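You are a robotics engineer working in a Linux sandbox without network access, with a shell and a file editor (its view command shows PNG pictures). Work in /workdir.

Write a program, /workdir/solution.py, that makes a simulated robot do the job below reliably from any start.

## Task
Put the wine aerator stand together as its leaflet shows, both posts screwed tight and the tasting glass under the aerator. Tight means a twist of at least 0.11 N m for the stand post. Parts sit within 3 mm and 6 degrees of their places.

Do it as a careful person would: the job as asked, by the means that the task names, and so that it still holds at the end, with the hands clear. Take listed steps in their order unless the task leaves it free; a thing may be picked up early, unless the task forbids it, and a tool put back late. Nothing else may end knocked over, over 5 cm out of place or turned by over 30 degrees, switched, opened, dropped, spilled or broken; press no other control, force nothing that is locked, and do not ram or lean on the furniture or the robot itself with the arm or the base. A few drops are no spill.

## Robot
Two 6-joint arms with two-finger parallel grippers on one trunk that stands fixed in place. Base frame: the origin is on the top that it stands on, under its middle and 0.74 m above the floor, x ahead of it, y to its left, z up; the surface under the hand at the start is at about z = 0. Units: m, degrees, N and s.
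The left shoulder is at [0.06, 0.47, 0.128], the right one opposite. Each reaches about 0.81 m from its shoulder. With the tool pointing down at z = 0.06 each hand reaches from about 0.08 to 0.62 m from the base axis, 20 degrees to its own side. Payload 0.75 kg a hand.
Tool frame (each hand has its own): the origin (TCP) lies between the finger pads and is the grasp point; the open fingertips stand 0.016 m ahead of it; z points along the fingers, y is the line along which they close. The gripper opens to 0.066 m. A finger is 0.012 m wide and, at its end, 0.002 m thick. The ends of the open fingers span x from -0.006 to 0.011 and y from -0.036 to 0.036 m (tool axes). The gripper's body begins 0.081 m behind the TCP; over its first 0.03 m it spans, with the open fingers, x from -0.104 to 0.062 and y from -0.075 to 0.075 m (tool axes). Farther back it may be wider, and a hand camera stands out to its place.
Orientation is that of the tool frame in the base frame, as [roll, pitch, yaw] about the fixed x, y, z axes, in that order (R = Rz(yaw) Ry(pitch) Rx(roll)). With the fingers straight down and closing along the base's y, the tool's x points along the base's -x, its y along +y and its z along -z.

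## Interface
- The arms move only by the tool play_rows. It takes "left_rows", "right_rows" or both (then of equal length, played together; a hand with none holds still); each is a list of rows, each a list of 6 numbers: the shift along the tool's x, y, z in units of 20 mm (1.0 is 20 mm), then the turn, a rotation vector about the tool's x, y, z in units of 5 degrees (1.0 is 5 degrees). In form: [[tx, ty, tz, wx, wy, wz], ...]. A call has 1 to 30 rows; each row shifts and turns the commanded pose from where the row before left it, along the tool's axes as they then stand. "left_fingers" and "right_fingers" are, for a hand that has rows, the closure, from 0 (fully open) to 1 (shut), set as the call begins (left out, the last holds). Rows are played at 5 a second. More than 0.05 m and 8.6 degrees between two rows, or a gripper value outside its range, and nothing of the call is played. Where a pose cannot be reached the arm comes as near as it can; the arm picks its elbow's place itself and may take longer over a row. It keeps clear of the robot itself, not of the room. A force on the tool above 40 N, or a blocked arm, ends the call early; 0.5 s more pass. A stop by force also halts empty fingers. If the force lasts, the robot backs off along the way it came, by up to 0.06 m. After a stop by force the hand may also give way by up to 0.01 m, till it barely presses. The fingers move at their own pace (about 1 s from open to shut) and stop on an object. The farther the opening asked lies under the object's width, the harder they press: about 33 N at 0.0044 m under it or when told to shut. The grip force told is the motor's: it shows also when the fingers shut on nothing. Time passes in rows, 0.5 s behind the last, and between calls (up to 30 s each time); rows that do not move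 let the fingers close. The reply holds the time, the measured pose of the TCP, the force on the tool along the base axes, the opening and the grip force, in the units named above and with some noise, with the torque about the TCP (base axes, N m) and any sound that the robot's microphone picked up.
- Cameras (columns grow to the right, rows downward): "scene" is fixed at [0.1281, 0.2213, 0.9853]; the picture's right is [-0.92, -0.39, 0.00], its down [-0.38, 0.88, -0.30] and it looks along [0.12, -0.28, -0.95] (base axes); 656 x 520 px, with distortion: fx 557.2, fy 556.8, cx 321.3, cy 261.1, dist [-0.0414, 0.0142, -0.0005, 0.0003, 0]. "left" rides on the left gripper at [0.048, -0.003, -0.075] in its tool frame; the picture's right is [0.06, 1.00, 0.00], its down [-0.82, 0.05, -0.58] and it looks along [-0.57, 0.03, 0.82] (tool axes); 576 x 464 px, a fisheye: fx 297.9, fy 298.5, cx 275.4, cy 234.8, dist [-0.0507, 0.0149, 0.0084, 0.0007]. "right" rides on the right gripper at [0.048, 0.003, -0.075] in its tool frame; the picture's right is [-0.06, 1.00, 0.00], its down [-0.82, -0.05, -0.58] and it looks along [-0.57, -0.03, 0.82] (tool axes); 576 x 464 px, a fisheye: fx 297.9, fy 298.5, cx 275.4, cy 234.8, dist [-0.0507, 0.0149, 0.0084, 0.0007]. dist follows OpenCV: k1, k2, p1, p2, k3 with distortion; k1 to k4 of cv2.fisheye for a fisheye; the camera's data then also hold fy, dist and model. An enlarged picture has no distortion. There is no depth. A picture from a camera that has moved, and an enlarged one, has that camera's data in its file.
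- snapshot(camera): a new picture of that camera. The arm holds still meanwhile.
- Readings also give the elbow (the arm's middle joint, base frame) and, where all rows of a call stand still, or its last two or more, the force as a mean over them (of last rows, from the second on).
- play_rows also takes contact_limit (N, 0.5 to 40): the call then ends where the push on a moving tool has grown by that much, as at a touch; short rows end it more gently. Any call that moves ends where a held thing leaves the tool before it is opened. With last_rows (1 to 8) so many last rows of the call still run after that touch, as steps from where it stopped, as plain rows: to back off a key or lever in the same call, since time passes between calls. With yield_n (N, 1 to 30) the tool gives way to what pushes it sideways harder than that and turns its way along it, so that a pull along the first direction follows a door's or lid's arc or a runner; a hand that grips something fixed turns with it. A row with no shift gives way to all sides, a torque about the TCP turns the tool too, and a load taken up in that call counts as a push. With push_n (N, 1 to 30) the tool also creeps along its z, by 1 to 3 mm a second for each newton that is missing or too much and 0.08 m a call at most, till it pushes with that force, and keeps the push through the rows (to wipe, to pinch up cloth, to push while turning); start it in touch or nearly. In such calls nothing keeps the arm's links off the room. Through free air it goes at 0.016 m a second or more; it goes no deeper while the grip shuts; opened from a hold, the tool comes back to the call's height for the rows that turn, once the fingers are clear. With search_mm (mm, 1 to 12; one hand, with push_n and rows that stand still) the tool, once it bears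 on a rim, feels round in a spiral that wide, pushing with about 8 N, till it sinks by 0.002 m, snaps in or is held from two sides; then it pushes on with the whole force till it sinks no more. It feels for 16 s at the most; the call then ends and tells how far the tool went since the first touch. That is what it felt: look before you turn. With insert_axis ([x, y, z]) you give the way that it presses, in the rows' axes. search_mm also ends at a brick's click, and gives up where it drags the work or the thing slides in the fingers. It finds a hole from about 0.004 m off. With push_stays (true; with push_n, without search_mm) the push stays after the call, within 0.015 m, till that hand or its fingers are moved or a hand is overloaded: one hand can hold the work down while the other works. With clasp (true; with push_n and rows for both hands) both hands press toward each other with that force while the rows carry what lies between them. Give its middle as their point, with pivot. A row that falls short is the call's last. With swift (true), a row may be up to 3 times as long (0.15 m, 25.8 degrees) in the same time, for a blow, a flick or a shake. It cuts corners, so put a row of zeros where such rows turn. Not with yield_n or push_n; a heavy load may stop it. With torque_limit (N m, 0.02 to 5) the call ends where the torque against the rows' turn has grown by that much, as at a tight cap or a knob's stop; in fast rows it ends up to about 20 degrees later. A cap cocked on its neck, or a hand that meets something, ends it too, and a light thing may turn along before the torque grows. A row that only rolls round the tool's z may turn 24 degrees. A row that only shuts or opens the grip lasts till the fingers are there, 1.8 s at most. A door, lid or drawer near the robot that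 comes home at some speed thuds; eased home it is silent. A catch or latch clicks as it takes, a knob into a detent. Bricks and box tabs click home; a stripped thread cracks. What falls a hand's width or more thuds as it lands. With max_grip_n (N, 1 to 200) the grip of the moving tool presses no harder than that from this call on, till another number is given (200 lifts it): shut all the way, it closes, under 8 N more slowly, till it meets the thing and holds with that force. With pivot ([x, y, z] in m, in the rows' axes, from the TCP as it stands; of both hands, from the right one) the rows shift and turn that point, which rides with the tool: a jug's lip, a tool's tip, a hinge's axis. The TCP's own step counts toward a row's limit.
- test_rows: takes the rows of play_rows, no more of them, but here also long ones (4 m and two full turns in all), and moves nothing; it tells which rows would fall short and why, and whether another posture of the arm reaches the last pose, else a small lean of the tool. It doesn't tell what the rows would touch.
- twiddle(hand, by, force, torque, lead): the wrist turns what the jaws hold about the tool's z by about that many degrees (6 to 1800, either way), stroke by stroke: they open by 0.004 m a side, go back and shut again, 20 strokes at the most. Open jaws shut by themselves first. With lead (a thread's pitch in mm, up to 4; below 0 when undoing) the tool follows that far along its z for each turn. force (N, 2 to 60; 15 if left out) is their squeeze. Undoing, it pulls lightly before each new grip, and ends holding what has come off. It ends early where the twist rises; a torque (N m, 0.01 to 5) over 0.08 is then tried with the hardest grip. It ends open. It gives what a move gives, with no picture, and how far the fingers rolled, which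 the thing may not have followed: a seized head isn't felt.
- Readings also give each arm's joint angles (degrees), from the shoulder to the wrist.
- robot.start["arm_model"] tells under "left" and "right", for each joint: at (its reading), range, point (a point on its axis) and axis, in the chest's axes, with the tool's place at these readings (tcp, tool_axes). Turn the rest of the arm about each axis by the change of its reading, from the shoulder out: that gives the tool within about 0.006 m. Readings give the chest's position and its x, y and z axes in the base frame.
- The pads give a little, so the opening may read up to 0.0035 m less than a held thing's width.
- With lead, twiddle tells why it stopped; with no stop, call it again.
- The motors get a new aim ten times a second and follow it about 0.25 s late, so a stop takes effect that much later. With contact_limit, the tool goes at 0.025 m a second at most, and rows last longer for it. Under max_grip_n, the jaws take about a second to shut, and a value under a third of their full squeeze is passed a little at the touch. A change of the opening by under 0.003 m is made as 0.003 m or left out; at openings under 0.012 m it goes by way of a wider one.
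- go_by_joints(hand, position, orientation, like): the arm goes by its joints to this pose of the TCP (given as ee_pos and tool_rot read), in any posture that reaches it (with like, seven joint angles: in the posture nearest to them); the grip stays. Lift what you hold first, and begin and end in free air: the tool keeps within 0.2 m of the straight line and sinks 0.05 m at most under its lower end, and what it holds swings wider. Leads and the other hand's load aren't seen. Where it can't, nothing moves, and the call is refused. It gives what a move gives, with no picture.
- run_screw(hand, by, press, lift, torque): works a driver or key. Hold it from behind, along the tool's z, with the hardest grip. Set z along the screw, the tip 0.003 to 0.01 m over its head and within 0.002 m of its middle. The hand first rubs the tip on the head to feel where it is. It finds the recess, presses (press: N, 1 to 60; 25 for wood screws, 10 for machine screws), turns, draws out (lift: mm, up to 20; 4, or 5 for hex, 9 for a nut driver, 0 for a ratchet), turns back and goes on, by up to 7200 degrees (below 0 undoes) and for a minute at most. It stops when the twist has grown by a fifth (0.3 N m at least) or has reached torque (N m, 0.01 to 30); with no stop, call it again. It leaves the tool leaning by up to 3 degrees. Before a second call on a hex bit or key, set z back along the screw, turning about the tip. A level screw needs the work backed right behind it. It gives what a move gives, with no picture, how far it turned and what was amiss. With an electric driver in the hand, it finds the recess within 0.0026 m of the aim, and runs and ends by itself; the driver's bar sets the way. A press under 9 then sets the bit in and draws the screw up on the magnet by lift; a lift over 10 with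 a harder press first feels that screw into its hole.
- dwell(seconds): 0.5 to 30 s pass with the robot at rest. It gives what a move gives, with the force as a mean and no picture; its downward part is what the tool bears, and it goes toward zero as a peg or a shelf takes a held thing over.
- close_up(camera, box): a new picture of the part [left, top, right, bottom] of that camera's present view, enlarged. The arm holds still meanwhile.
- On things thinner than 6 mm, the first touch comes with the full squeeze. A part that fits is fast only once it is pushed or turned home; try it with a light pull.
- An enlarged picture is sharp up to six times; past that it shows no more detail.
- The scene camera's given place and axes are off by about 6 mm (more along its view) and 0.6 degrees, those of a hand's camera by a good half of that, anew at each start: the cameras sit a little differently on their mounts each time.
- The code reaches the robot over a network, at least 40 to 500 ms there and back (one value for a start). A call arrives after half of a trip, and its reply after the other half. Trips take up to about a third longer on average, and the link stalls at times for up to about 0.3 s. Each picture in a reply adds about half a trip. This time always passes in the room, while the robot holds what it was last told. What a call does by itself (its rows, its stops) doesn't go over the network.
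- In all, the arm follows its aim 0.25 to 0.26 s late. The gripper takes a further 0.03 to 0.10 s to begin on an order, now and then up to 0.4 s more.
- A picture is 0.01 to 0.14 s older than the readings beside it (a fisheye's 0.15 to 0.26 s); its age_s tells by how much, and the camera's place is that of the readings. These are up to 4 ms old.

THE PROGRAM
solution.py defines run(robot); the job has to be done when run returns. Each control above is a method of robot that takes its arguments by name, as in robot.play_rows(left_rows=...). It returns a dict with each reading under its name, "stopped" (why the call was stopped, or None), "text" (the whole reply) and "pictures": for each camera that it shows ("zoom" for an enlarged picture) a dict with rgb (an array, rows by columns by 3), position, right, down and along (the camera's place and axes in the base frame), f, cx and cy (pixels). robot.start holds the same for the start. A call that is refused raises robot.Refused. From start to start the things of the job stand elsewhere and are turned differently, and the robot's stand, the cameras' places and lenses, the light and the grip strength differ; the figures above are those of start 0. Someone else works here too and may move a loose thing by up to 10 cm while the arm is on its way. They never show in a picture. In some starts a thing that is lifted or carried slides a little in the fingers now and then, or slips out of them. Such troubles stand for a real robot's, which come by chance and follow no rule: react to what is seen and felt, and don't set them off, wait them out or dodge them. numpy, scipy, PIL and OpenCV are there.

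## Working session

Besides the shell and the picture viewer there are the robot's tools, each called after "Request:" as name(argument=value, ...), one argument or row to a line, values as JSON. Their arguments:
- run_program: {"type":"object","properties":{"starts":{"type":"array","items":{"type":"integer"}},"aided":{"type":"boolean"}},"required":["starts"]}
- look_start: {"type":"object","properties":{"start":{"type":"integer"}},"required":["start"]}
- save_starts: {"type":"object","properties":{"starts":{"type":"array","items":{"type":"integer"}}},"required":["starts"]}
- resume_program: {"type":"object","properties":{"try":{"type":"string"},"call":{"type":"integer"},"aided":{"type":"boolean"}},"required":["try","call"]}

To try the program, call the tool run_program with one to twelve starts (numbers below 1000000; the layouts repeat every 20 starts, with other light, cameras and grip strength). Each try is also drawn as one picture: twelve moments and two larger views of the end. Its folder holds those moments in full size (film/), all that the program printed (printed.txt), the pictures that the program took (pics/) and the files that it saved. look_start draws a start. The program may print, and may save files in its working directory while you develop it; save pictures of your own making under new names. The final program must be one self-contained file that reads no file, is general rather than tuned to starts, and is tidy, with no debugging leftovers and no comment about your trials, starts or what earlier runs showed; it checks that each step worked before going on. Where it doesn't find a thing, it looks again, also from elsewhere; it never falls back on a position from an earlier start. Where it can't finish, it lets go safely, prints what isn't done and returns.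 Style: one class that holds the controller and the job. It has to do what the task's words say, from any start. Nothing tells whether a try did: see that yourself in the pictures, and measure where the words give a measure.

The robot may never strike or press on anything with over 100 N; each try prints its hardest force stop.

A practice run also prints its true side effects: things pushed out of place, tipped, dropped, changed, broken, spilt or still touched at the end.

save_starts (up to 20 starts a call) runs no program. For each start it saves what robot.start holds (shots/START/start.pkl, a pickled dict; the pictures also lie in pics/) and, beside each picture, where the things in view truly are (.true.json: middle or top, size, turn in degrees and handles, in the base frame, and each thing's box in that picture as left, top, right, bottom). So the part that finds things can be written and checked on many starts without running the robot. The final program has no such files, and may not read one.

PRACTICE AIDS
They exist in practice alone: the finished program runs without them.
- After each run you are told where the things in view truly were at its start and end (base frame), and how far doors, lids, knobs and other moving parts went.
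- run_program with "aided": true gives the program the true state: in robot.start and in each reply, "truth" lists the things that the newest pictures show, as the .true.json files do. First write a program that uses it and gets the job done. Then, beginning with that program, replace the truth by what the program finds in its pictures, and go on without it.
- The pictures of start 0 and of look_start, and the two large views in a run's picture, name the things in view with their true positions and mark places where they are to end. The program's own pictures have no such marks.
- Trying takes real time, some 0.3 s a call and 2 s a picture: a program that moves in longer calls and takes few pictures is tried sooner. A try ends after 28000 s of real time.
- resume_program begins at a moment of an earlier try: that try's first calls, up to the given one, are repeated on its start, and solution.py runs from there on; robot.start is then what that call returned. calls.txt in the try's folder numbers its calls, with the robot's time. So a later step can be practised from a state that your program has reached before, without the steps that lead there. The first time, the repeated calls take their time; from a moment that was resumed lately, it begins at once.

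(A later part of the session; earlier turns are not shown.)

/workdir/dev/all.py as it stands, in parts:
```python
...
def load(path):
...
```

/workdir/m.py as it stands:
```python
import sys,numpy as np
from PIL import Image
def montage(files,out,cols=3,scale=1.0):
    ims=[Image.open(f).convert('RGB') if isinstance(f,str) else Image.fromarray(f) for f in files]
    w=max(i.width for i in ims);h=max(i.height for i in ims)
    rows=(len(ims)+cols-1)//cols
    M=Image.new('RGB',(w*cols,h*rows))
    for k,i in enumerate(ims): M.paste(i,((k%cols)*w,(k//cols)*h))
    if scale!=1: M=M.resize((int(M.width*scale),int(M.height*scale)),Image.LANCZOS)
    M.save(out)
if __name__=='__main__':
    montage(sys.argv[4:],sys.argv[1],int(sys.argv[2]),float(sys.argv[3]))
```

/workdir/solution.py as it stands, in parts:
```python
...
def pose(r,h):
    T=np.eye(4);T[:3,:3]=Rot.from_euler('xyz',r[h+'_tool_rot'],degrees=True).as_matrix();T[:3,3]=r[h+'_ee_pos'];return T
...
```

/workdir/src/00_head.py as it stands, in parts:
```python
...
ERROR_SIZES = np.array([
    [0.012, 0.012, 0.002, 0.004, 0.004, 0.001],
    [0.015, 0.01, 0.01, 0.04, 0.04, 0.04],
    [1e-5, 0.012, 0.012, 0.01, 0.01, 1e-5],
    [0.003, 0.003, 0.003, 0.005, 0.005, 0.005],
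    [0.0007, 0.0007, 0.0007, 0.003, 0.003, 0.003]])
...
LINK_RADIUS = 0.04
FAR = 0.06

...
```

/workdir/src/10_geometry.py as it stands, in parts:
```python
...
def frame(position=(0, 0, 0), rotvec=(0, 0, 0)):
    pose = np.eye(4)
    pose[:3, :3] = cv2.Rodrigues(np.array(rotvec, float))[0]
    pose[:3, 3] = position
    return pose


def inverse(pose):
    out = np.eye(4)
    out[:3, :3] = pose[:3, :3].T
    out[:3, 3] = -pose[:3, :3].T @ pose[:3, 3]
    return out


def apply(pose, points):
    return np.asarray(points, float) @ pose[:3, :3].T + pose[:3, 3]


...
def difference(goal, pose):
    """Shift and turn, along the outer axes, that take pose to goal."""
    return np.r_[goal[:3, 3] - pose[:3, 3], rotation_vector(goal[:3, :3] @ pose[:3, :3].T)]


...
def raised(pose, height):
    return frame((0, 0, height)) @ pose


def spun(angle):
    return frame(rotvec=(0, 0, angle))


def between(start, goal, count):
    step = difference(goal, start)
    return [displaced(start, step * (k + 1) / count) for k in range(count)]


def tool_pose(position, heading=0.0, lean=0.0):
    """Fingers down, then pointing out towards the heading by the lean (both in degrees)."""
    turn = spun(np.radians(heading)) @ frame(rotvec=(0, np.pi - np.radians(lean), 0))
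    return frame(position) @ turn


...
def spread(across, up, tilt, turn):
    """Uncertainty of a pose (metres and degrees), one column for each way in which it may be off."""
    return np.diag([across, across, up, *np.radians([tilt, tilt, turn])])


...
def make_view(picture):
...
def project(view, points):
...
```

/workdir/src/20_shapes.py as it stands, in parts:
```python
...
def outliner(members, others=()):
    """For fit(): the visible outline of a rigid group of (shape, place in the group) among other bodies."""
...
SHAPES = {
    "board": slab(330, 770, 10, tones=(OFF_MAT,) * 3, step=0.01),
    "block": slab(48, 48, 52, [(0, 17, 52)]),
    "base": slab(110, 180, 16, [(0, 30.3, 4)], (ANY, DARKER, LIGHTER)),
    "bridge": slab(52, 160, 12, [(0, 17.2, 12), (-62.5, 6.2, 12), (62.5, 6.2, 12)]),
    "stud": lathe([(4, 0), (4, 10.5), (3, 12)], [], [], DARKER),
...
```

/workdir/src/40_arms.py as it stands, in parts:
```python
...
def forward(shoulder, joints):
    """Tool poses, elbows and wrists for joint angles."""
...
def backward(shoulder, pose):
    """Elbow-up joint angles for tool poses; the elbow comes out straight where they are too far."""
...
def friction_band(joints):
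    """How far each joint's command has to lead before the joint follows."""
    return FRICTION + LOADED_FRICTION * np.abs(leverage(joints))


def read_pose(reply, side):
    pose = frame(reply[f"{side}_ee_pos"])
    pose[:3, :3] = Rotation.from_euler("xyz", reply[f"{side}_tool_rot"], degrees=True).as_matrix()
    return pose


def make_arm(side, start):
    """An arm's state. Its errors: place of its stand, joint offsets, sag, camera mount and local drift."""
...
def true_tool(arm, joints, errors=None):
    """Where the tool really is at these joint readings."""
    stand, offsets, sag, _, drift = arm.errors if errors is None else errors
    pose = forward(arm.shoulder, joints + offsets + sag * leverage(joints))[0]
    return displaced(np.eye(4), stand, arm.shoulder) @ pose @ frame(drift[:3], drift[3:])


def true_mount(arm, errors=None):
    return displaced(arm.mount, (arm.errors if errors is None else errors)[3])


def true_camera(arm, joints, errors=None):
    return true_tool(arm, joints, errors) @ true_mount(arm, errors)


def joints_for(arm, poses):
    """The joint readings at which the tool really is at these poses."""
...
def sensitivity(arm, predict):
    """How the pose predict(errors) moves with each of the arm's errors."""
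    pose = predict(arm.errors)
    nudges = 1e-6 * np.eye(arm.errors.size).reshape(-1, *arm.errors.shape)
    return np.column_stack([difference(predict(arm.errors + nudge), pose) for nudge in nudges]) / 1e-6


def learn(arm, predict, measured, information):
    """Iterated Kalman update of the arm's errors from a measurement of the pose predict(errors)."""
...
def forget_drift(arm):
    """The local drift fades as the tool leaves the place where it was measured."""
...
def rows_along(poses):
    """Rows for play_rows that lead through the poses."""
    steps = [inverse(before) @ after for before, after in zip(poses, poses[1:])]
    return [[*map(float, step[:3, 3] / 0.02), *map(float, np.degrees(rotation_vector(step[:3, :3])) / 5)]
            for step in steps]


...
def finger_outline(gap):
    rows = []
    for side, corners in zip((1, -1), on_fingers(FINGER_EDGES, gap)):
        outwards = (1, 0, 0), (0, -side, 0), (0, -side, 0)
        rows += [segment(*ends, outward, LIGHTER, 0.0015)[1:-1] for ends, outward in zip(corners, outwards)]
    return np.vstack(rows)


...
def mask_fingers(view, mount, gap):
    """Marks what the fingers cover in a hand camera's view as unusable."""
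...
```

View /workdir/v/a.png

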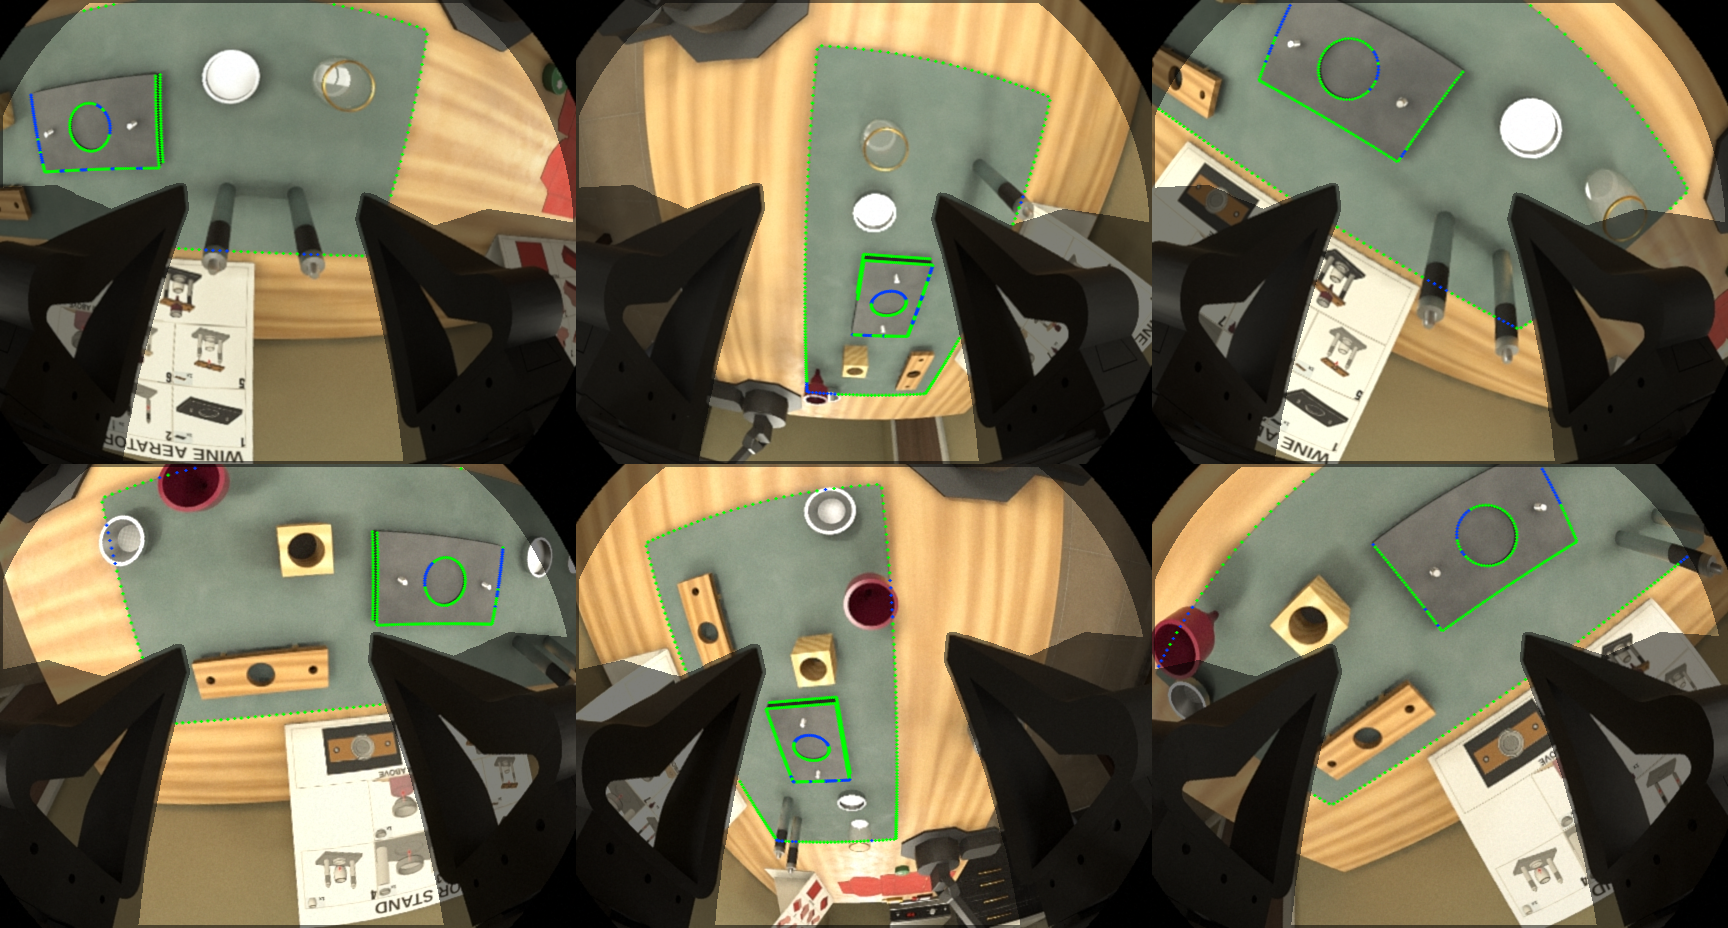

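```bash
cd /workdir; cat > src/60_controller.py <<'E'


class Setback(Exception):
    """A step did not work out; the job looks again and tries anew."""


class StandAssembler:
    """Drives both arms and does the job."""

    def __init__(self, robot):
        self.robot = robot
        self.arms = [make_arm(side, robot.start) for side in ("left", "right")]
        self.things = {}

    # ------------------------------------------------------------ moving

    def take_readings(self, reply):
        for arm in self.arms:
            joints = backward(arm.shoulder, read_pose(reply, arm.side))
            band = friction_band(joints)
            arm.slack = np.clip(arm.slack - (joints - arm.joints), -band, band)
            arm.joints, arm.gap = joints, reply[f"{arm.side}_finger_gap"]
        return reply

    def tool(self, arm):
        return true_tool(arm, arm.joints)

    def play(self, arm, rows, **options):
        if "fingers" in options:
            options[f"{arm.side}_fingers"] = float(np.clip(options.pop("fingers"), 0, 1))
        return self.take_readings(self.robot.play_rows(**{f"{arm.side}_rows": rows}, **options))

    def follow(self, arm, path, stride, **options):
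        """Leads the joints through the path, each command ahead by what the joint's friction swallows."""
        commands = [arm.joints + arm.slack]
        for before, after in zip([arm.joints, *path], path):
            lead = np.where(np.abs(after - before) > 0.0006, np.sign(after - before) * friction_band(after),
                            commands[-1] - before)
            commands.append(after + lead)
        fine = np.vstack([commands[:1], *(np.linspace(a, b, 9)[1:] for a, b in zip(commands, commands[1:]))])
        way = np.r_[0, np.cumsum(step_sizes(forward(arm.shoulder, fine)[0]) + 1e-9)]
        count = int(1.57 * way[-1] / stride) + 1
        marks = way[-1] * (1 - np.cos(np.linspace(0, np.pi, count + 1))) / 2
        commands = np.column_stack([np.interp(marks, way, column) for column in fine.T])
        for first in range(0, count, 29):
            part = commands[first:first + 30]
            arm.slack = arm.slack + part[-1] - part[0]
            reply = self.play(arm, rows_along(forward(arm.shoulder, part)[0]) + [[0.0] * 6], **options)
            if reply["stopped"]:
                raise Setback(f"the {arm.side} arm was stopped: {reply['stopped']}")

    def slide(self, arm, goal, stride=0.015):
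        """Moves the tool straight to a pose."""
        start = self.tool(arm)
        count = int(step_sizes(np.array([start, goal]))[0] / 0.015) + 1
        path = joints_for(arm, np.array(between(start, goal, count)))
        if not path.any(1).all():
            raise Setback(f"the {arm.side} arm cannot reach far enough")
        self.follow(arm, path, stride)

    def settle(self, arm, goal, point=(0, 0, 0), tolerance=0.0008, slop=0.002):
        """Corrects the tool until a point that rides with it is where the goal puts it; slop is for the height."""
        for _ in range(8):
            tool = self.tool(arm)
            miss = apply(goal, point) - apply(tool, point)
            if np.hypot(*miss[:2]) < tolerance and abs(miss[2]) < slop \
                    and np.linalg.norm(difference(goal, tool)[3:]) < 0.012:
                return
            self.slide(arm, goal)

    def set_gap(self, arm, gap, **options):
        return self.play(arm, [[0.0] * 6] * 3, fingers=1 - gap / OPEN, **options)

    # ------------------------------------------------------------ looking

    def bodies(self, but=()):
        """Everything that is known to be there, as (shape, pose)."""
        for arm in self.arms:
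            if arm.held:
                arm.held.pose = self.tool(arm) @ arm.grip
        return [(shape, thing.pose @ place) for thing in self.things.values() if not any(thing is b for b in but)
                for shape, place in thing.members]

    def calibrate_mount(self, arm, view):
        local = SimpleNamespace(**{**vars(view), "pose": true_mount(arm)})
        found = fit([local], lambda *_: finger_outline(arm.gap), np.eye(4), np.diag(ERROR_SIZES[3]), local.pose[:3, 3])
        if found.score > 0.5:
            learn(arm, lambda errors: true_mount(arm, errors), inverse(found.pose) @ local.pose, found.information)
        return found.score > 0.5

    def locate(self, arm, view):
        """Places a hand camera's view by the board and the base in it, and learns the arm's errors from that."""
        def camera(errors):
            return true_camera(arm, arm.joints, errors)

        forget_drift(arm)
        view.pose = camera(arm.errors)
        mask_fingers(view, true_mount(arm), arm.gap)
        slope = sensitivity(arm, camera)
        marks = [self.things[name] for name in ("board", "base") if name in self.things]
        members = [(shape, thing.pose @ place) for thing in marks for shape, place in thing.members]
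        found = fit([view], outliner(members, self.bodies(but=marks)), np.eye(4),
                    np.linalg.cholesky(slope @ arm.covariance @ slope.T), view.pose[:3, 3])
        view.score = found.score
        if found.score > 0.35:
            learn(arm, camera, inverse(found.pose) @ view.pose, found.information)
            view.pose = camera(arm.errors)
        return view

    def look(self, arm):
        self.play(arm, [[0.0] * 6])
        return self.locate(arm, make_view(self.robot.snapshot(camera=arm.side)["pictures"][arm.side]))
E
cat >> src/40_arms.py <<'E'


def step_sizes(poses):
    """Lengths of the steps between poses; a turn counts like the way of a point 0.3 m off its axis."""
    cosine = (np.sum(poses[1:, :3, :3] * poses[:-1, :3, :3], (1, 2)) - 1) / 2
    return np.maximum(np.linalg.norm(np.diff(poses[:, :3, 3], axis=0), axis=1), 0.3 * np.arccos(np.clip(cosine, -1, 1)))
E
cat >> src/20_shapes.py <<'E'


def make_thing(kind, pose):
    members = [(SHAPES[kind], np.eye(4))]
    if kind == "base":
        members += [(SHAPES["stud"], frame((0, y, SHAPES["base"].height))) for y in (-POST_Y, POST_Y)]
    return SimpleNamespace(kind=kind, shape=SHAPES[kind], members=members, pose=pose)
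E
sed -i 's/^FAR = 0.06/FAR = 0.06\nOPEN = 0.066\nPOST_Y = 0.0625/' src/00_head.py
cat > dev/build.py <<'E'
"""build.py [experiment.py]: src/*.py (+ logging wrapper + experiment) -> solution.py"""
import sys,glob
src=''.join(open(f).read() for f in sorted(glob.glob('/workdir/src/*.py')))
if len(sys.argv)>1:
    src+='\n'+open('/workdir/dev/logged.py').read()+'\n'+open(sys.argv[1]).read()
open('/workdir/solution.py','w').write(src)
compile(src,'solution.py','exec')
E
cat > dev/logged.py <<'E'
import pickle
np.set_printoptions(precision=2,suppress=True,linewidth=170)
class Logged:
    def __init__(s,robot):
        s.r=robot;s.start=robot.start;s.Refused=robot.Refused;s.note=None;s.n=0;s.add('start',{},robot.start)
    def add(s,n,k,r):
        r=dict(r);s.last=r;s.n+=1
        if 'truth' in r: s.truth=r['truth']
        r['pictures']={c:dict(p,rgb=cv2.imencode('.png',p['rgb'],[cv2.IMWRITE_PNG_COMPRESSION,1])[1]) for c,p in r.get('pictures',{}).items()}
        with open('log.pkl','ab') as f: pickle.dump((n,k,r,s.note),f)
    def __getattr__(s,n):
        def f(**k):
            r=getattr(s.r,n)(**k); s.add(n,k,r); return r
        return f
def mm(d): return np.r_[d[:3]*1e3,np.degrees(d[3:])]
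def from_truth(job,start):
    n=0
    for t in start['truth']:
        k=t['name'].split()[-1];c=t['centre']
        if k=='board': job.things[k]=make_thing(k,frame((c[0],c[1],0)))
        elif k=='post': n+=1;job.things[f'post {n}']=make_thing(k,frame((c[0],c[1],.01)))
        elif k in SHAPES: job.things[k]=make_thing(k,frame((c[0],c[1],t['foot_top_z'][0])))
def spy(job,p,w=.08):
    v=make_view(job.robot.start['pictures']['scene']);c=project(v,np.array(p));w=w*v.focal[0]/np.linalg.norm(v.pose[:3,3]-p)
    return job.robot.close_up(camera='scene',box=[int(c[0]-w*1.26),int(c[1]-w),int(c[0]+w*1.26),int(c[1]+w)])
def zoom(job,arm,p,w=.04):
    v=make_view(job.robot.start['pictures'][arm.side]);v.pose=true_camera(arm,arm.joints);c=project(v,np.array(p));w=w*v.focal[0]/np.linalg.norm(v.pose[:3,3]-p)
    return job.robot.close_up(camera=arm.side,box=[int(c[0]-w*1.24),int(c[1]-w),int(c[0]+w*1.24),int(c[1]+w)])
E
cat > dev/e1.py <<'E'
def run(robot):
    robot=Logged(robot);job=StandAssembler(robot);from_truth(job,robot.start);L,R=job.arms
    for a in job.arms:
        v=make_view(robot.start['pictures'][a.side]);job.calibrate_mount(a,v);print(job.locate(a,v).score)
    B=job.things['base'].pose;stud=apply(B,(0,POST_Y,.016))
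    def go(a,T): job.follow(a,[joints_for(a,T)],.04)
    for T in(tool_pose((.25,-.25,.2),60,20),tool_pose((.33,-.2,.2),10,0),tool_pose(stud+(-.10,-.13,.055),60,50)):
        go(R,T);print(job.look(R).score)
    for T in(tool_pose((.25,.25,.22),-70,20),tool_pose((.33,.2,.22),10,0)):
        go(L,T);print(job.look(L).score)
    post=job.things['post 1'];P=post.pose[:3,3]
    G=tool_pose(P+(0,0,.108),-50)@frame((-.003,0,0))
    go(L,raised(G,.08));job.settle(L,raised(G,.08));v=job.look(L)
    f=fit([v],outliner(post.members),post.pose,spread(.003,.0005,.1,0));print('post',f.score,mm(difference(f.pose,post.pose)))
    job.slide(L,raised(G,.02));job.settle(L,raised(G,.02));print(robot.n,mm(difference(job.tool(L),raised(G,.02))))
    job.slide(L,G);print(mm(difference(job.tool(L),G)));job.settle(L,G);print(robot.n,mm(difference(job.tool(L),G)))
    job.look(L)
    r=job.set_gap(L,0);print(r['text']);r=job.play(L,[[0]*6]*3);print(L.gap,r['left_finger_force'])
    L.held,L.grip=post,inverse(job.tool(L))@post.pose
    job.look(L)
    job.slide(L,raised(G,.05));print(mm(difference(job.tool(L),raised(G,.05))));job.settle(L,raised(G,.05));print(robot.n,mm(difference(job.tool(L),raised(G,.05))))
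    def inhand():
        v=job.look(L);job.bodies()
        f=fit([v],outliner(post.members),post.pose,spread(.001,.002,1,0),job.tool(L)[:3,3]);print('inhand',v.score,f.score,mm(difference(f.pose,post.pose)),'drift',mm(L.errors[4]))
        L.grip=inverse(job.tool(L))@f.pose;robot.note=(v.pose,f.pose);zoom(job,L,f.pose[:3,3],.03);robot.note=None
    inhand()
    def aim(h):
        T=frame(stud+(0,0,h))@spun(-.2)@inverse(L.grip);job.slide(L,T,.01);n=robot.n;e=mm(difference(job.tool(L)@L.grip,T@L.grip));job.settle(L,T,L.grip[:3,3]);print('aim',h,e,robot.n-n,mm(difference(job.tool(L)@L.grip,T@L.grip)))
    aim(.04);inhand();aim(.02);inhand();aim(.015);inhand();zoom(job,R,stud+(0,0,.015),.03)
    T=frame(stud+(0,0,.004))@spun(-.2)@inverse(L.grip)
    job.slide(L,T,.003);print(robot.n,mm(difference(job.tool(L)@L.grip,frame(stud))),robot.last['text'])
    inhand();zoom(job,R,stud+(0,0,.015),.03)
E
python3 dev/build.py dev/e1.py
```

```text
(no output)
```

Request:
run_program(
  starts=[3],
  aided=true,
)

```text
start 3: the program ran to its end; ended at 88 s after 57 calls; force stops 0; side effects: aerator post is still touched; picture: runs/009_start3/film.png
truly, at the start (base frame, m): steel drip dish middle [0.288, 0.186, 0.018], turned 96.0 degrees; stemless tasting glass middle [0.183, 0.145, 0.046], turned 70.0 degrees; oak bridge middle [0.429, -0.23, 0.026], turned -90.0 degrees; wine aerator middle [0.206, -0.009, 0.053], turned -123.0 degrees; sediment strainer middle [0.197, -0.265, 0.023], turned -153.0 degrees; stand post middle [0.414, 0.17, 0.084], turned -90.0 degrees; stand post middle [0.414, 0.255, 0.084], turned -90.0 degrees; slate stand base middle [0.324, 0.0, 0.024], turned -90.0 degrees; aerator stand work board middle [0.344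, 0.0, 0.031], turned -90.0 degrees; aerator stand leaflet middle [0.632, -0.084, 0.133], turned -92.0 degrees
truly, at the end (base frame, m): steel drip dish middle [0.288, 0.186, 0.018], turned 96.0 degrees; stemless tasting glass middle [0.183, 0.145, 0.046], turned 70.0 degrees; oak bridge middle [0.429, -0.23, 0.026], turned -90.0 degrees; wine aerator middle [0.206, -0.009, 0.053], turned -123.0 degrees; sediment strainer middle [0.197, -0.265, 0.023], turned -153.0 degrees; stand post middle [0.325, 0.062, 0.103], turned -101.0 degrees; stand post middle [0.414, 0.255, 0.084], turned -90.0 degrees; slate stand base middle [0.324, 0.0, 0.024], turned -90.0 degrees; aerator stand work board middle [0.344, 0.0, 0.031], turned -90.0 degrees; aerator stand leaflet middle [0.632, -0.084, 0.133], turned -92.0 degrees
.44]
left_ft_torque: [0.04, 0.12, 0.08]
left_finger_gap: 0.0208
left_finger_force: 32.9
left_joint angles: [39.0, 25.5, 0.0, 75.4, 1.0, 83.1, -14.5]
left_elbow: [0.202, 0.3551, 0.373]
right_ee_pos: [0.2239, -0.0619, 0.0802]
right_tool_rot: [-176.9, 50.3, -116.3]
right_ft_force: [-0.2, 1.8, -0.8]
right_mean force: [0.16, 1.65, -0.57]
right_ft_torque: [0.03, 0.0, 0.02]
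right_finger_gap: 0.066
right_finger_force: 0.1
right_joint angles: [72.7, 3.9, 0.0, 132.0, -118.7, 11.4, 124.9]
right_elbow: [0.084, -0.3941, 0.423]
left joints allow a turn about the tool's z of: [160.0, -190.0]
chest position: [-0.0001, -0.0001, 0.128]
chest axes: [[1.0, 0.0, 0.0], [0.0, 1.0, 0.0], [0.0, 0.0, 1.0]]
0.0208 32.9
[-0.1   0.34 -2.89  0.19  0.25 -0.02]
35 [ 0.08  0.45  1.34  0.17  0.11 -0.02]
inhand 0.6906579461859257 0.6152713497489505 [ 0.72  0.08  1.33 -0.29 -0.68 -0.  ] drift [-0.06  0.08  0.25 -0.01  0.   -0.05]
aim 0.04 [ 3.96 -0.38  1.93 -0.22 -0.72  0.47] 1 [ 0.26  0.05  0.52 -0.03 -0.19  0.3 ]
inhand 0.47590330131901126 0.5750441585234304 [-0.06  0.05  0.36 -0.05 -0.07 -0.  ] drift [ 0.25 -0.18  0.01  0.04  0.01 -0.04]
aim 0.02 [-1.3   0.31  0.38  0.2   0.08 -0.14] 1 [-0.64 -0.1  -1.9   0.16 -0.05 -0.16]
inhand 0.4397692892497224 0.5551237087309235 [ 0.   -0.01  0.02 -0.01  0.   -0.  ] drift [-0.05 -0.03  0.02  0.04 -0.01 -0.04]
aim 0.015 [-0.13 -0.56 -0.79 -0.23  0.24  0.16] 0 [-0.13 -0.56 -0.79 -0.23  0.24  0.16]
inhand 0.4346944879308061 0.5412794408376352 [ 0.   -0.05  0.   -0.02  0.   -0.  ] drift [-0.18 -0.01  0.05  0.04 -0.01 -0.04]
54 [  0.53   0.61   5.37   0.15  -0.09 -11.47] time: 85.0
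left_ee_pos: [0.331, 0.0706, 0.1362]
left_tool_rot: [-178.1, -4.6, 115.0]
left_ft_force: [2.5, -2.5, 7.3]
left_ft_torque: [0.12, 0.09, -0.15]
left_finger_gap: 0.0208
left_finger_force: 32.8
left_joint angles: [55.4, 29.7, 0.0, 64.8, 1.1, 90.3, -9.6]
left_elbow: [0.1741, 0.3048, 0.3591]
right_ee_pos: [0.2233, -0.0618, 0.0811]
right_tool_rot: [-177.0, 50.4, -116.4]
right_ft_force: [0.9, 1.0, -0.4]
right_ft_torque: [-0.02, 0.0, 0.01]
right_finger_gap: 0.066
right_finger_force: 0.1
right_joint angles: [72.7, 3.8, 0.0, 132.0, -118.7, 11.4, 125.0]
right_elbow: [0.084, -0.3941, 0.423]
left joints allow a turn about the tool's z of: [160.0, -180.0]
chest position: [-0.0001, -0.0001, 0.128]
chest axes: [[1.0, 0.0, 0.0001], [0.0, 1.0, 0.0], [-0.0001, 0.0, 1.0]]
inhand 0.44304397298874815 0.5326300513543802 [-0.08 -0.36 -0.   -0.25  0.03 -0.  ] drift [-0.12 -0.02  0.08  0.04  0.01 -0.03]
```

```bash
cd /workdir; head -12 runs/009_start3/printed.txt; cat > /tmp/a.py <<'E'
exec(open('/workdir/dev/lib.py').read())
L=load('runs/009_start3/log.pkl');ims=[]
for i,e in enumerate(L):
    if e[0] in('snapshot','close_up') and i>22:
        p=list(e[2]['pictures'].values())[0];ims.append(cv2.resize(p['rgb'],(576,464)));print(i,e[0],end=';')
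montage([ims[i] for i in(0,1,3,4,-7,-5,-4,-2,-1)],'v/a.png',3)
E
python3 /tmp/a.py
```

```text
0.48575158525218187
0.513452629043643
0.5916008559284596
0.590730335325469
0.5716934279133176
0.6168496322045043
0.5435900525229754
post 0.5687444056085451 [ 0.13  0.56  0.14  0.01 -0.02  0.  ]
22 [ 0.4   0.66  0.98 -0.22 -0.41 -0.07]
[-0.73  1.25 -2.76  0.38  0.29 -0.1 ]
27 [-0.74 -0.14  0.02 -0.01  0.14  0.  ]
time: 53.2
28 snapshot;32 snapshot;36 snapshot;37 close_up;41 snapshot;42 close_up;46 snapshot;47 close_up;50 snapshot;51 close_up;52 close_up;55 snapshot;56 close_up;57 close_up;
```

View /workdir/v/a.png

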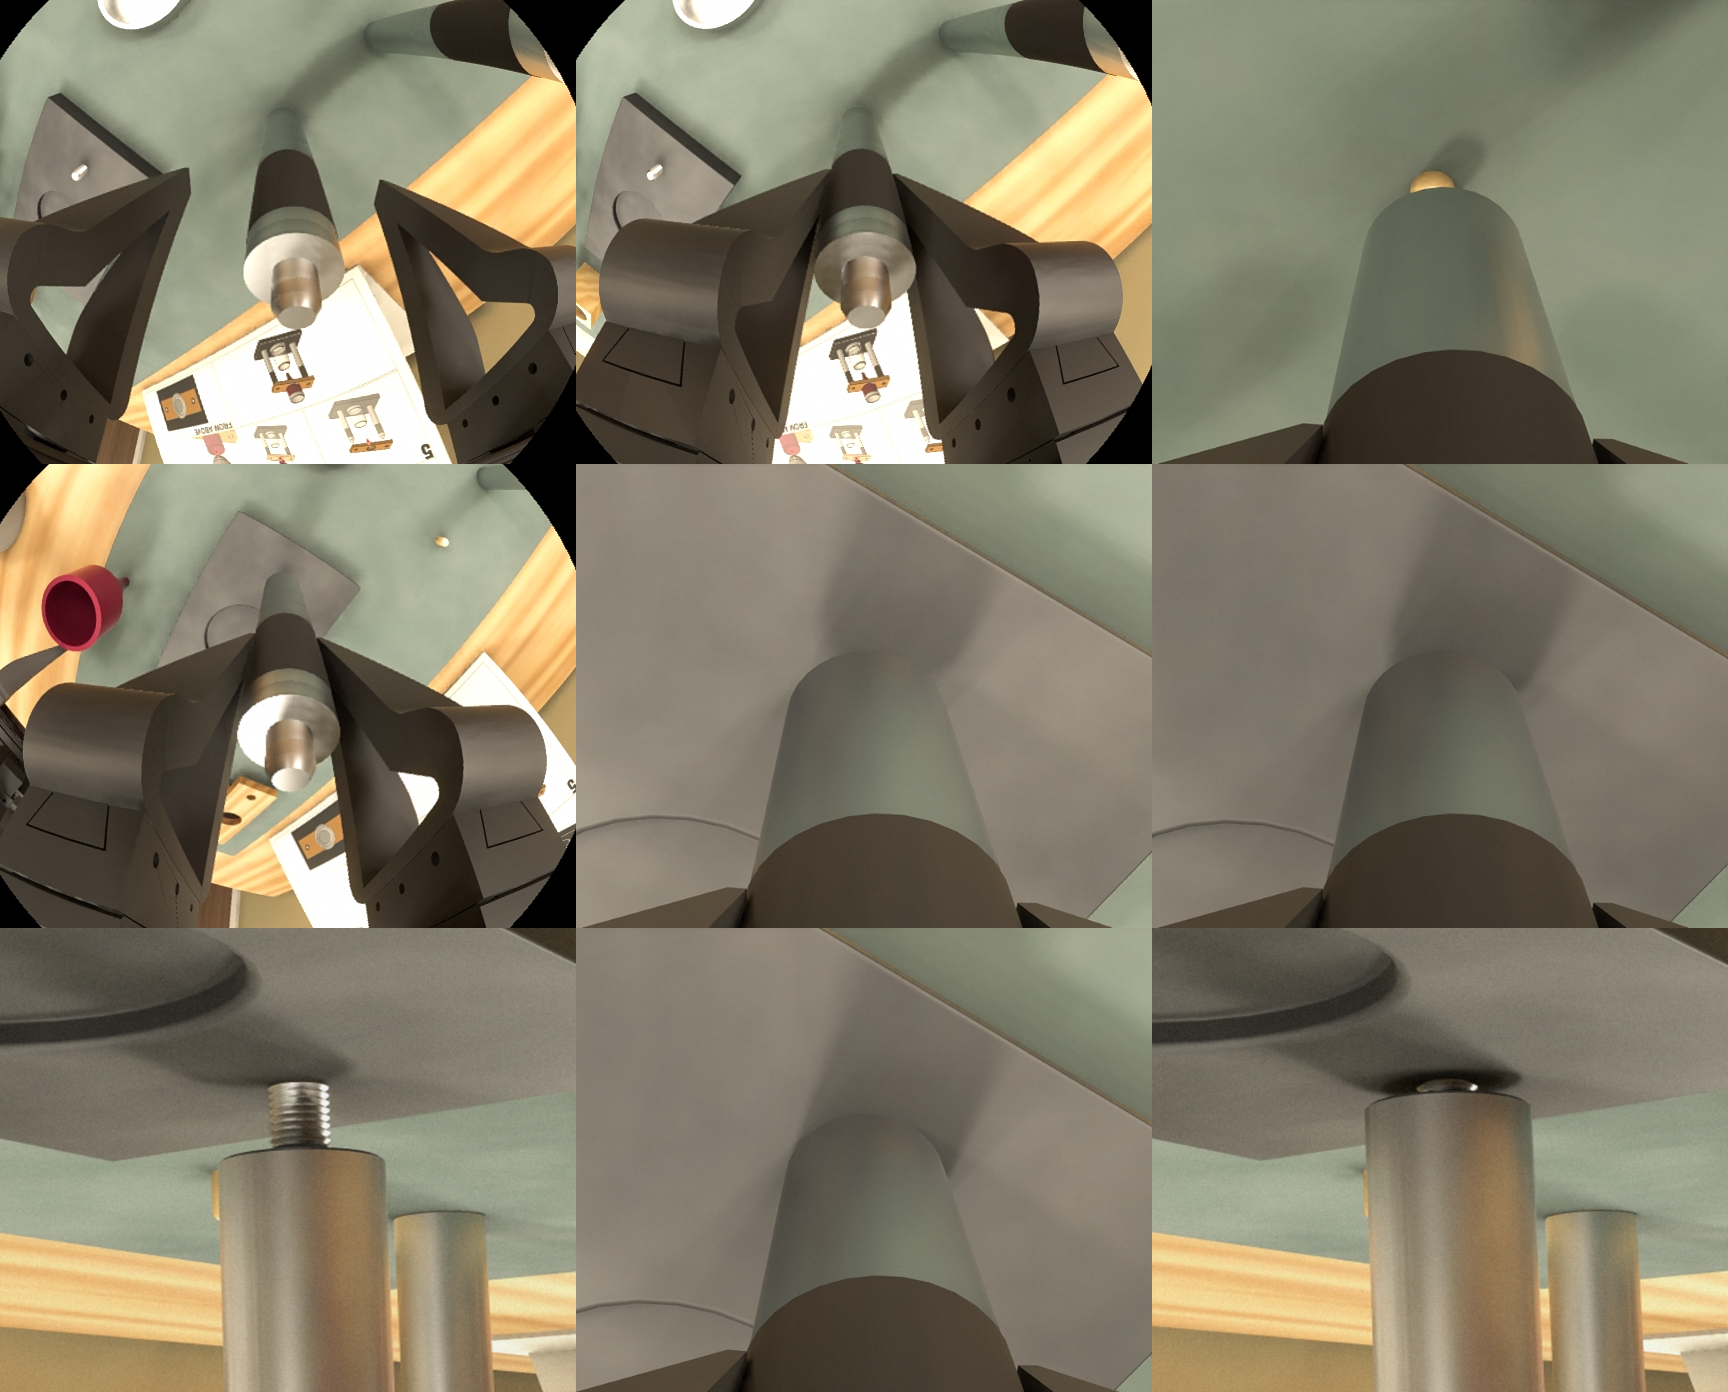

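```bash
cd /workdir; tail -4 runs/009_start3/calls.txt | cut -c1-200; cat > dev/e2.py <<'E'
def run(robot):
    robot=Logged(robot)
    box=[e for e in [None]]
    for i in range(3):
        r=robot.twiddle(hand='left',by=900,force=15,torque=0.2,lead=1.25)
        print('\n'.join(l for l in r['text'].split('\n') if not l.startswith(('right','chest'))));print({k:v for k,v in r.items() if not k.startswith(('left','right','text','chest'))})
        robot.close_up(camera='right',box=BOX)
E
python3 - <<'E'
import sys; sys.path.insert(0,'/workdir/dev')
from base import load
L=load('/workdir/runs/009_start3/log.pkl');open('/workdir/dev/e2.py','a').write('BOX=%s\n'%L[-1][1]['box'])
E
python3 dev/build.py dev/e2.py
```

```text
54 86.1 s play_rows
55 86.4 s snapshot
56 87.0 s close_up
57 87.5 s close_up
```

Request:
resume_program(
  try="009_start3",
  call=57,
)

```text
start 3: the program ran to its end; ended at 177 s after 6 calls; force stops 0; side effects: none; picture: runs/010_start3/film.png
truly, at the start (base frame, m): steel drip dish middle [0.288, 0.186, 0.018], turned 96.0 degrees; stemless tasting glass middle [0.183, 0.145, 0.046], turned 70.0 degrees; oak bridge middle [0.429, -0.23, 0.026], turned -90.0 degrees; wine aerator middle [0.206, -0.009, 0.053], turned -123.0 degrees; sediment strainer middle [0.197, -0.265, 0.023], turned -153.0 degrees; stand post middle [0.414, 0.17, 0.084], turned -90.0 degrees; stand post middle [0.414, 0.255, 0.084], turned -90.0 degrees; slate stand base middle [0.324, 0.0, 0.024], turned -90.0 degrees; aerator stand work board middle [0.344, 0.0, 0.031], turned -90.0 degrees; aerator stand leaflet middle [0.632, -0.084, 0.133], turned -92.0 degrees
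truly, at the end (base frame, m): steel drip dish middle [0.288, 0.186, 0.018], turned 96.0 degrees; stemless tasting glass middle [0.183, 0.145, 0.046], turned 70.0 degrees; oak bridge middle [0.429, -0.23, 0.026], turned -90.0 degrees; wine aerator middle [0.206, -0.009, 0.053], turned -123.0 degrees; sediment strainer middle [0.197, -0.265, 0.023], turned -153.0 degrees; stand post middle [0.325, 0.062, 0.103], turned 41.0 degrees; stand post middle [0.414, 0.255, 0.084], turned -90.0 degrees; slate stand base middle [0.325, 0.0, 0.024], turned -90.0 degrees; aerator stand work board middle [0.344, 0.0, 0.031], turned -90.0 degrees; aerator stand leaflet middle [0.632, -0.084, 0.133], turned -92.0 degrees
time: 126.7
left_ee_pos: [0.33, 0.0728, 0.1764]
left_tool_rot: [-175.6, 4.1, -0.9]
left_ft_force: [-1.2, 1.5, -2.6]
left_ft_torque: [-0.09, -0.07, 0.08]
left_finger_gap: 0.066
left_finger_force: 0.1
left_joint angles: [55.5, 30.0, 0.0, 56.8, 0.7, 99.1, -125.5]
left_elbow: [0.174, 0.304, 0.3578]
stopped: the force on the tool changed by as much as was asked; the commanded pose is now the measured one
fingers rolled: 140.0
strokes: 2
{'stopped': 'the force on the tool changed by as much as was asked; the commanded pose is now the measured one', 'time': 126.7, 'fingers rolled': 140.0, 'strokes': 2, 'pictures': {}}
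time: 170.8
left_ee_pos: [0.3313, 0.0725, 0.2071]
left_tool_rot: [-179.8, 5.9, -50.7]
left_ft_force: [-2.0, 3.1, -4.4]
left_ft_torque: [-0.12, -0.01, 0.09]
left_finger_gap: 0.066
left_finger_force: 0.1
left_joint angles: [55.6, 31.1, 0.0, 49.0, 0.3, 105.8, -175.2]
left_elbow: [0.176, 0.3001, 0.354]
stopped: the force on the tool changed by as much as was asked; the commanded pose is now the measured one
fingers rolled: 82.0
strokes: 2
{'stopped': 'the force on the tool changed by as much as was asked; the commanded pose is now the measured one', 'time': 170.8, 'fingers rolled': 82.0, 'strokes': 2, 'pictures': {}}
time: 176.7
left_ee_pos: [0.3312, 0.0723, 0.208]
left_tool_rot: [-179.8, 5.8, -50.9]
left_ft_force: [0.7, 0.8, -1.6]
left_mean force: [-0.35, 0.81, -1.96]
left_ft_torque: [-0.07, -0.02, -0.06]
left_finger_gap: 0.0
left_finger_force: 0.2
left_joint angles: [55.6, 31.1, 0.0, 48.9, 0.3, 105.8, -175.3]
left_elbow: [0.176, 0.3001, 0.354]
fingers rolled: 0.0
strokes: 0
stopped: the jaws are shut, and hold nothing
{'stopped': 'the jaws are shut, and hold nothing', 'time': 176.7, 'fingers rolled': 0.0, 'strokes': 0, 'pictures': {}}
```

```bash
cd /workdir; ls runs/010_start3/* | head -40; cat runs/010_start3/calls.txt | tail -8; python3 m.py v/a.png 3 0.8 runs/010_start3/pics/*zoom.png
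```

```text
runs/010_start3/calls.txt
runs/010_start3/film.png
runs/010_start3/log.pkl
runs/010_start3/printed.txt
runs/010_start3/solution.py

runs/010_start3/film:
00_0s.png
01_11s.png
02_17s.png
03_30s.png
04_35s.png
05_48s.png
06_55s.png
07_68s.png
08_73s.png
09_85s.png
10_127s.png
11_177s.png

runs/010_start3/pics:
072_zoom.json
072_zoom.png
075_zoom.json
075_zoom.png
078_zoom.json
078_zoom.png
080_zoom.json
080_zoom.png
56 87.0 s close_up
57 87.5 s close_up
58 126.7 s twiddle
59 127.0 s close_up
60 170.8 s twiddle
61 171.2 s close_up
62 176.7 s twiddle
63 177.1 s close_up
```

View /workdir/v/a.png

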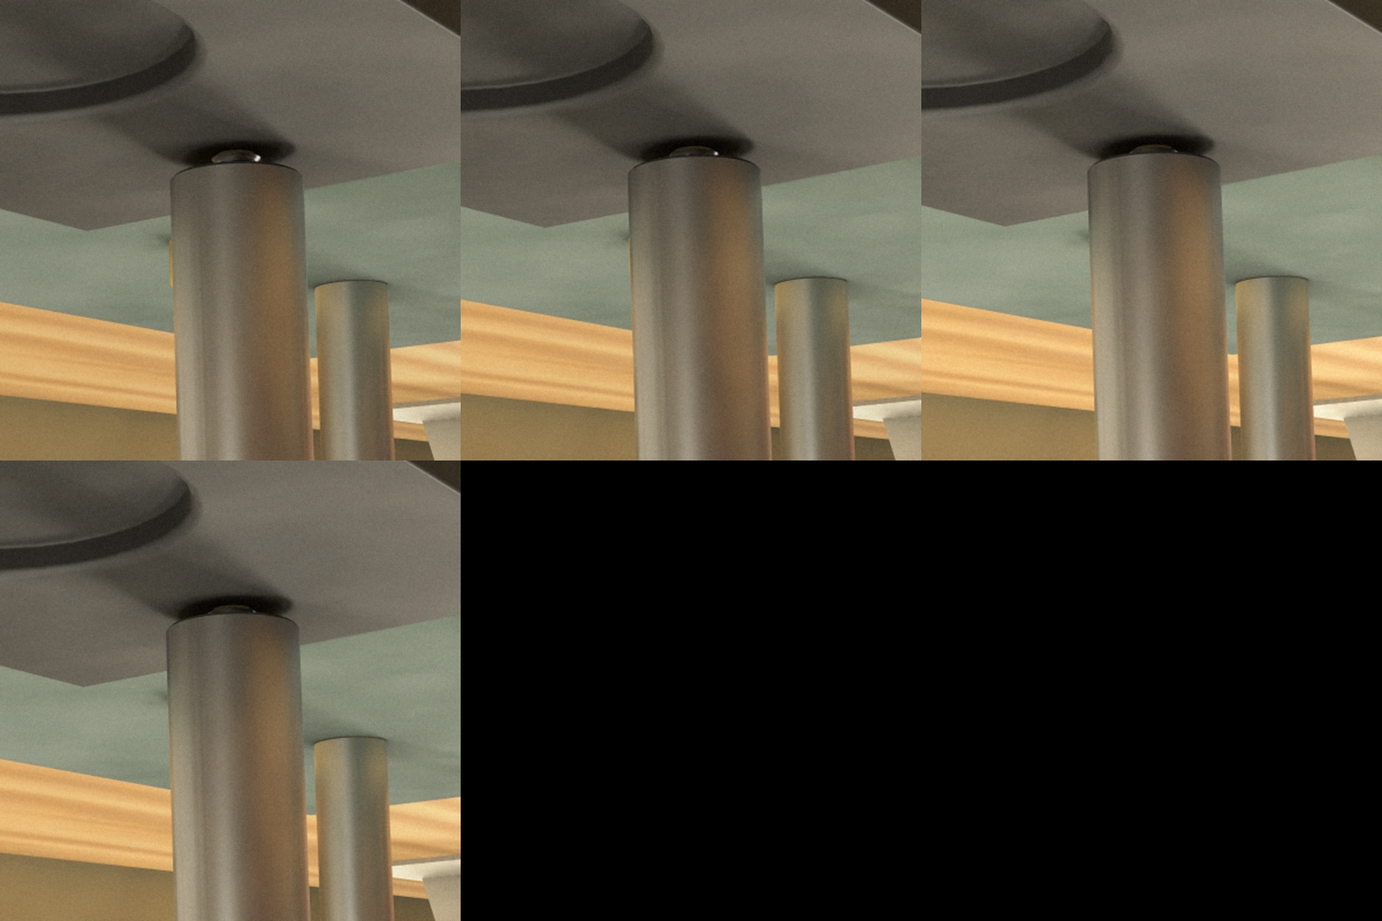

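```bash
cd /workdir; python3 - <<'E'
s=open('dev/e1.py').read()
s=s[:s.index("    aim(.04)")]
s=s.replace("r=job.set_gap(L,0);print(r['text']);","r=job.set_gap(L,0);")
s+='''    aim(.03);inhand();aim(.016)
    T=frame(stud+(0,0,.002))@spun(-.2)@inverse(L.grip)
    job.slide(L,T,.003);print(robot.n,mm(difference(job.tool(L)@L.grip,frame(stud))),robot.last['left_ft_force'])
    job.set_gap(L,.034);L.held=None;post.pose=frame(stud+(0,0,.004))
    def at(roll,z=0):
        T=tool_pose(stud+(0,0,.112+z),0);q=joints_for(L,T)
        return T@spun(np.radians(roll)-q[5])
    def see():
        v=job.look(L);f=fit([v],outliner(post.members),post.pose,spread(.001,.002,1,0));print('  post',v.score,f.score,mm(difference(f.pose,frame(stud))))
        robot.note=(v.pose,f.pose);zoom(job,R,stud+(0,0,.015),.03);robot.note=None
    for k in range(9):
        job.slide(L,at(-20),.04);job.slide(L,at(-100),.04);job.settle(L,at(-100));see()
        job.set_gap(L,0);out=[]
        for i in range(10):
            q=L.joints.copy();r=job.play(L,[[0,0,.002,0,0,1.]]*4,torque_limit=.45)
            out.append((np.degrees(L.joints[5]),r['left_ft_torque'][2]*100,r['left_ft_force'][2],np.hypot(*r['left_ft_force'][:2])))
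            if r['stopped'] or 'sound' in r['text']: print(r['text']);break
        print(k,robot.n);print(np.array(out).T)
        job.set_gap(L,.034)
        if r['stopped']:break
    see()
'''
open('dev/e3.py','w').write(s)
E
python3 dev/build.py dev/e3.py
```

```text
(no output)
```

Request:
run_program(
  starts=[3],
  aided=true,
)

```text
start 3: the program ran to its end; ended at 413 s after 225 calls; force stops 0; side effects: none; picture: runs/011_start3/film.png
truly, at the start (base frame, m): steel drip dish middle [0.288, 0.186, 0.018], turned 96.0 degrees; stemless tasting glass middle [0.183, 0.145, 0.046], turned 70.0 degrees; oak bridge middle [0.429, -0.23, 0.026], turned -90.0 degrees; wine aerator middle [0.206, -0.009, 0.053], turned -123.0 degrees; sediment strainer middle [0.197, -0.265, 0.023], turned -153.0 degrees; stand post middle [0.414, 0.17, 0.084], turned -90.0 degrees; stand post middle [0.414, 0.255, 0.084], turned -90.0 degrees; slate stand base middle [0.324, 0.0, 0.024], turned -90.0 degrees; aerator stand work board middle [0.344, 0.0, 0.031], turned -90.0 degrees; aerator stand leaflet middle [0.632, -0.084, 0.133], turned -92.0 degrees
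truly, at the end (base frame, m): steel drip dish middle [0.295, 0.193, 0.018], turned 98.0 degrees; stemless tasting glass middle [0.183, 0.145, 0.046], turned 70.0 degrees; oak bridge middle [0.429, -0.23, 0.026], turned -90.0 degrees; wine aerator middle [0.206, -0.009, 0.053], turned -123.0 degrees; sediment strainer middle [0.197, -0.265, 0.023], turned -153.0 degrees; stand post middle [0.285, 0.146, 0.021], turned 50.0 degrees; stand post middle [0.414, 0.255, 0.084], turned -90.0 degrees; slate stand base middle [0.324, 0.0, 0.024], turned -90.0 degrees; aerator stand work board middle [0.344, 0.0, 0.031], turned -90.0 degrees; aerator stand leaflet middle [0.632, -0.084, 0.133], turned -92.0 degrees
0.6    2.3   -0.6   -0.2   -0.4    0.1 ]
 [  4.12   7.12   1.94   0.67   4.07   3.89   1.     4.33   3.14   0.98]]
  post 0.527444942609618 0.02379301375241947 [ 0.39  0.45  5.92 -1.09  0.47  0.  ]
3 125
[[-80.57 -60.86 -40.47 -20.8   -0.45  19.31  39.4   59.34  79.51  99.44]
 [  9.     7.     8.     6.     9.     8.     5.    11.    10.     6.  ]
 [ -0.7   -2.    -0.1   -0.2   -0.1   -1.9    0.9    0.    -1.2   -2.6 ]
 [  1.78   0.41   1.25   1.75   0.95   3.22   2.5    2.64   2.84   4.25]]
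  post 0.522576199129401 0.022803979479385714 [ 0.14  0.17  4.62 -0.62 -0.28  0.  ]
4 142
[[-80.76 -60.72 -40.61 -20.53  -0.62  19.37  39.39  59.21  79.38  99.28]
 [  6.     9.     5.     6.    10.     7.     3.     8.     8.     9.  ]
 [ -1.1   -1.     0.3   -3.1    0.    -2.1    0.1   -1.5   -2.    -3.  ]
 [  2.92   1.02   3.76   8.21   2.05   5.39   1.94   1.49   4.75   8.57]]
  post 0.5324811444445833 0.018887724320652062 [ 0.07  0.22  4.7  -0.67 -0.22  0.  ]
5 159
[[-80.62 -60.6  -40.8  -20.75  -0.6   19.25  39.55  59.39  79.34  99.46]
 [  7.     3.     7.     8.     7.     6.     8.     6.     6.     3.  ]
 [ -1.7   -2.7   -1.6   -2.1   -1.2   -2.5    0.     2.8   -0.4    0.5 ]
 [  8.88   7.36   6.78   5.84   5.85   6.46   0.94   6.31   1.33   1.89]]
  post 0.5173114021796611 0.019914613718769278 [ 0.02  0.14  3.94 -0.36 -0.55  0.  ]
6 182
[[-80.44 -60.37 -40.25 -20.5   -0.37  19.69  39.71  59.67  79.58  99.44]
 [  8.    10.     8.     9.    10.     4.     9.     9.     8.    12.  ]
 [ -0.1    0.7   -0.6    1.4    0.1    0.8   -1.6    0.9    0.1   -0.1 ]
 [  5.6    5.3    5.14   0.8    0.92   3.57   7.66   1.41   3.11   3.05]]
  post 0.4808893090163727 0.015748362051392534 [ 0.13 -0.04  4.59 -0.29 -0.2   0.  ]
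7 203
[[-80.27 -60.43 -40.18 -20.14  -0.31  19.73  39.49  59.56  79.67  99.77]
 [  6.    10.     7.     8.     6.    10.     8.     9.     9.     9.  ]
 [ -2.2   -0.7   -0.3   -0.8   -0.1   -2.4   -0.7    1.3    0.9   -0.6 ]
 [  5.69   4.33   4.3    3.2    4.66  10.88   3.78   2.2    4.67   0.81]]
  post 0.5250258952669162 0.020926315169758417 [ 0.35  0.36  4.81 -0.74 -0.04  0.  ]
8 222
[[-80.3  -60.48 -40.39 -20.35  -0.57  19.89  39.4   60.03  79.7   99.62]
 [ 11.     7.     7.    10.     6.     6.     5.    10.     7.    11.  ]
 [ -1.9    0.    -2.    -0.4    0.4   -0.7   -1.3   -0.4   -1.6   -2.1 ]
 [  4.65   9.13   1.3    5.66   8.08   2.4    1.06   1.77   0.5    0.81]]
  post 0.5233731783843926 0.05788211756391882 [ 0.43 -0.19  3.4  -0.1   0.51  0.  ]
```

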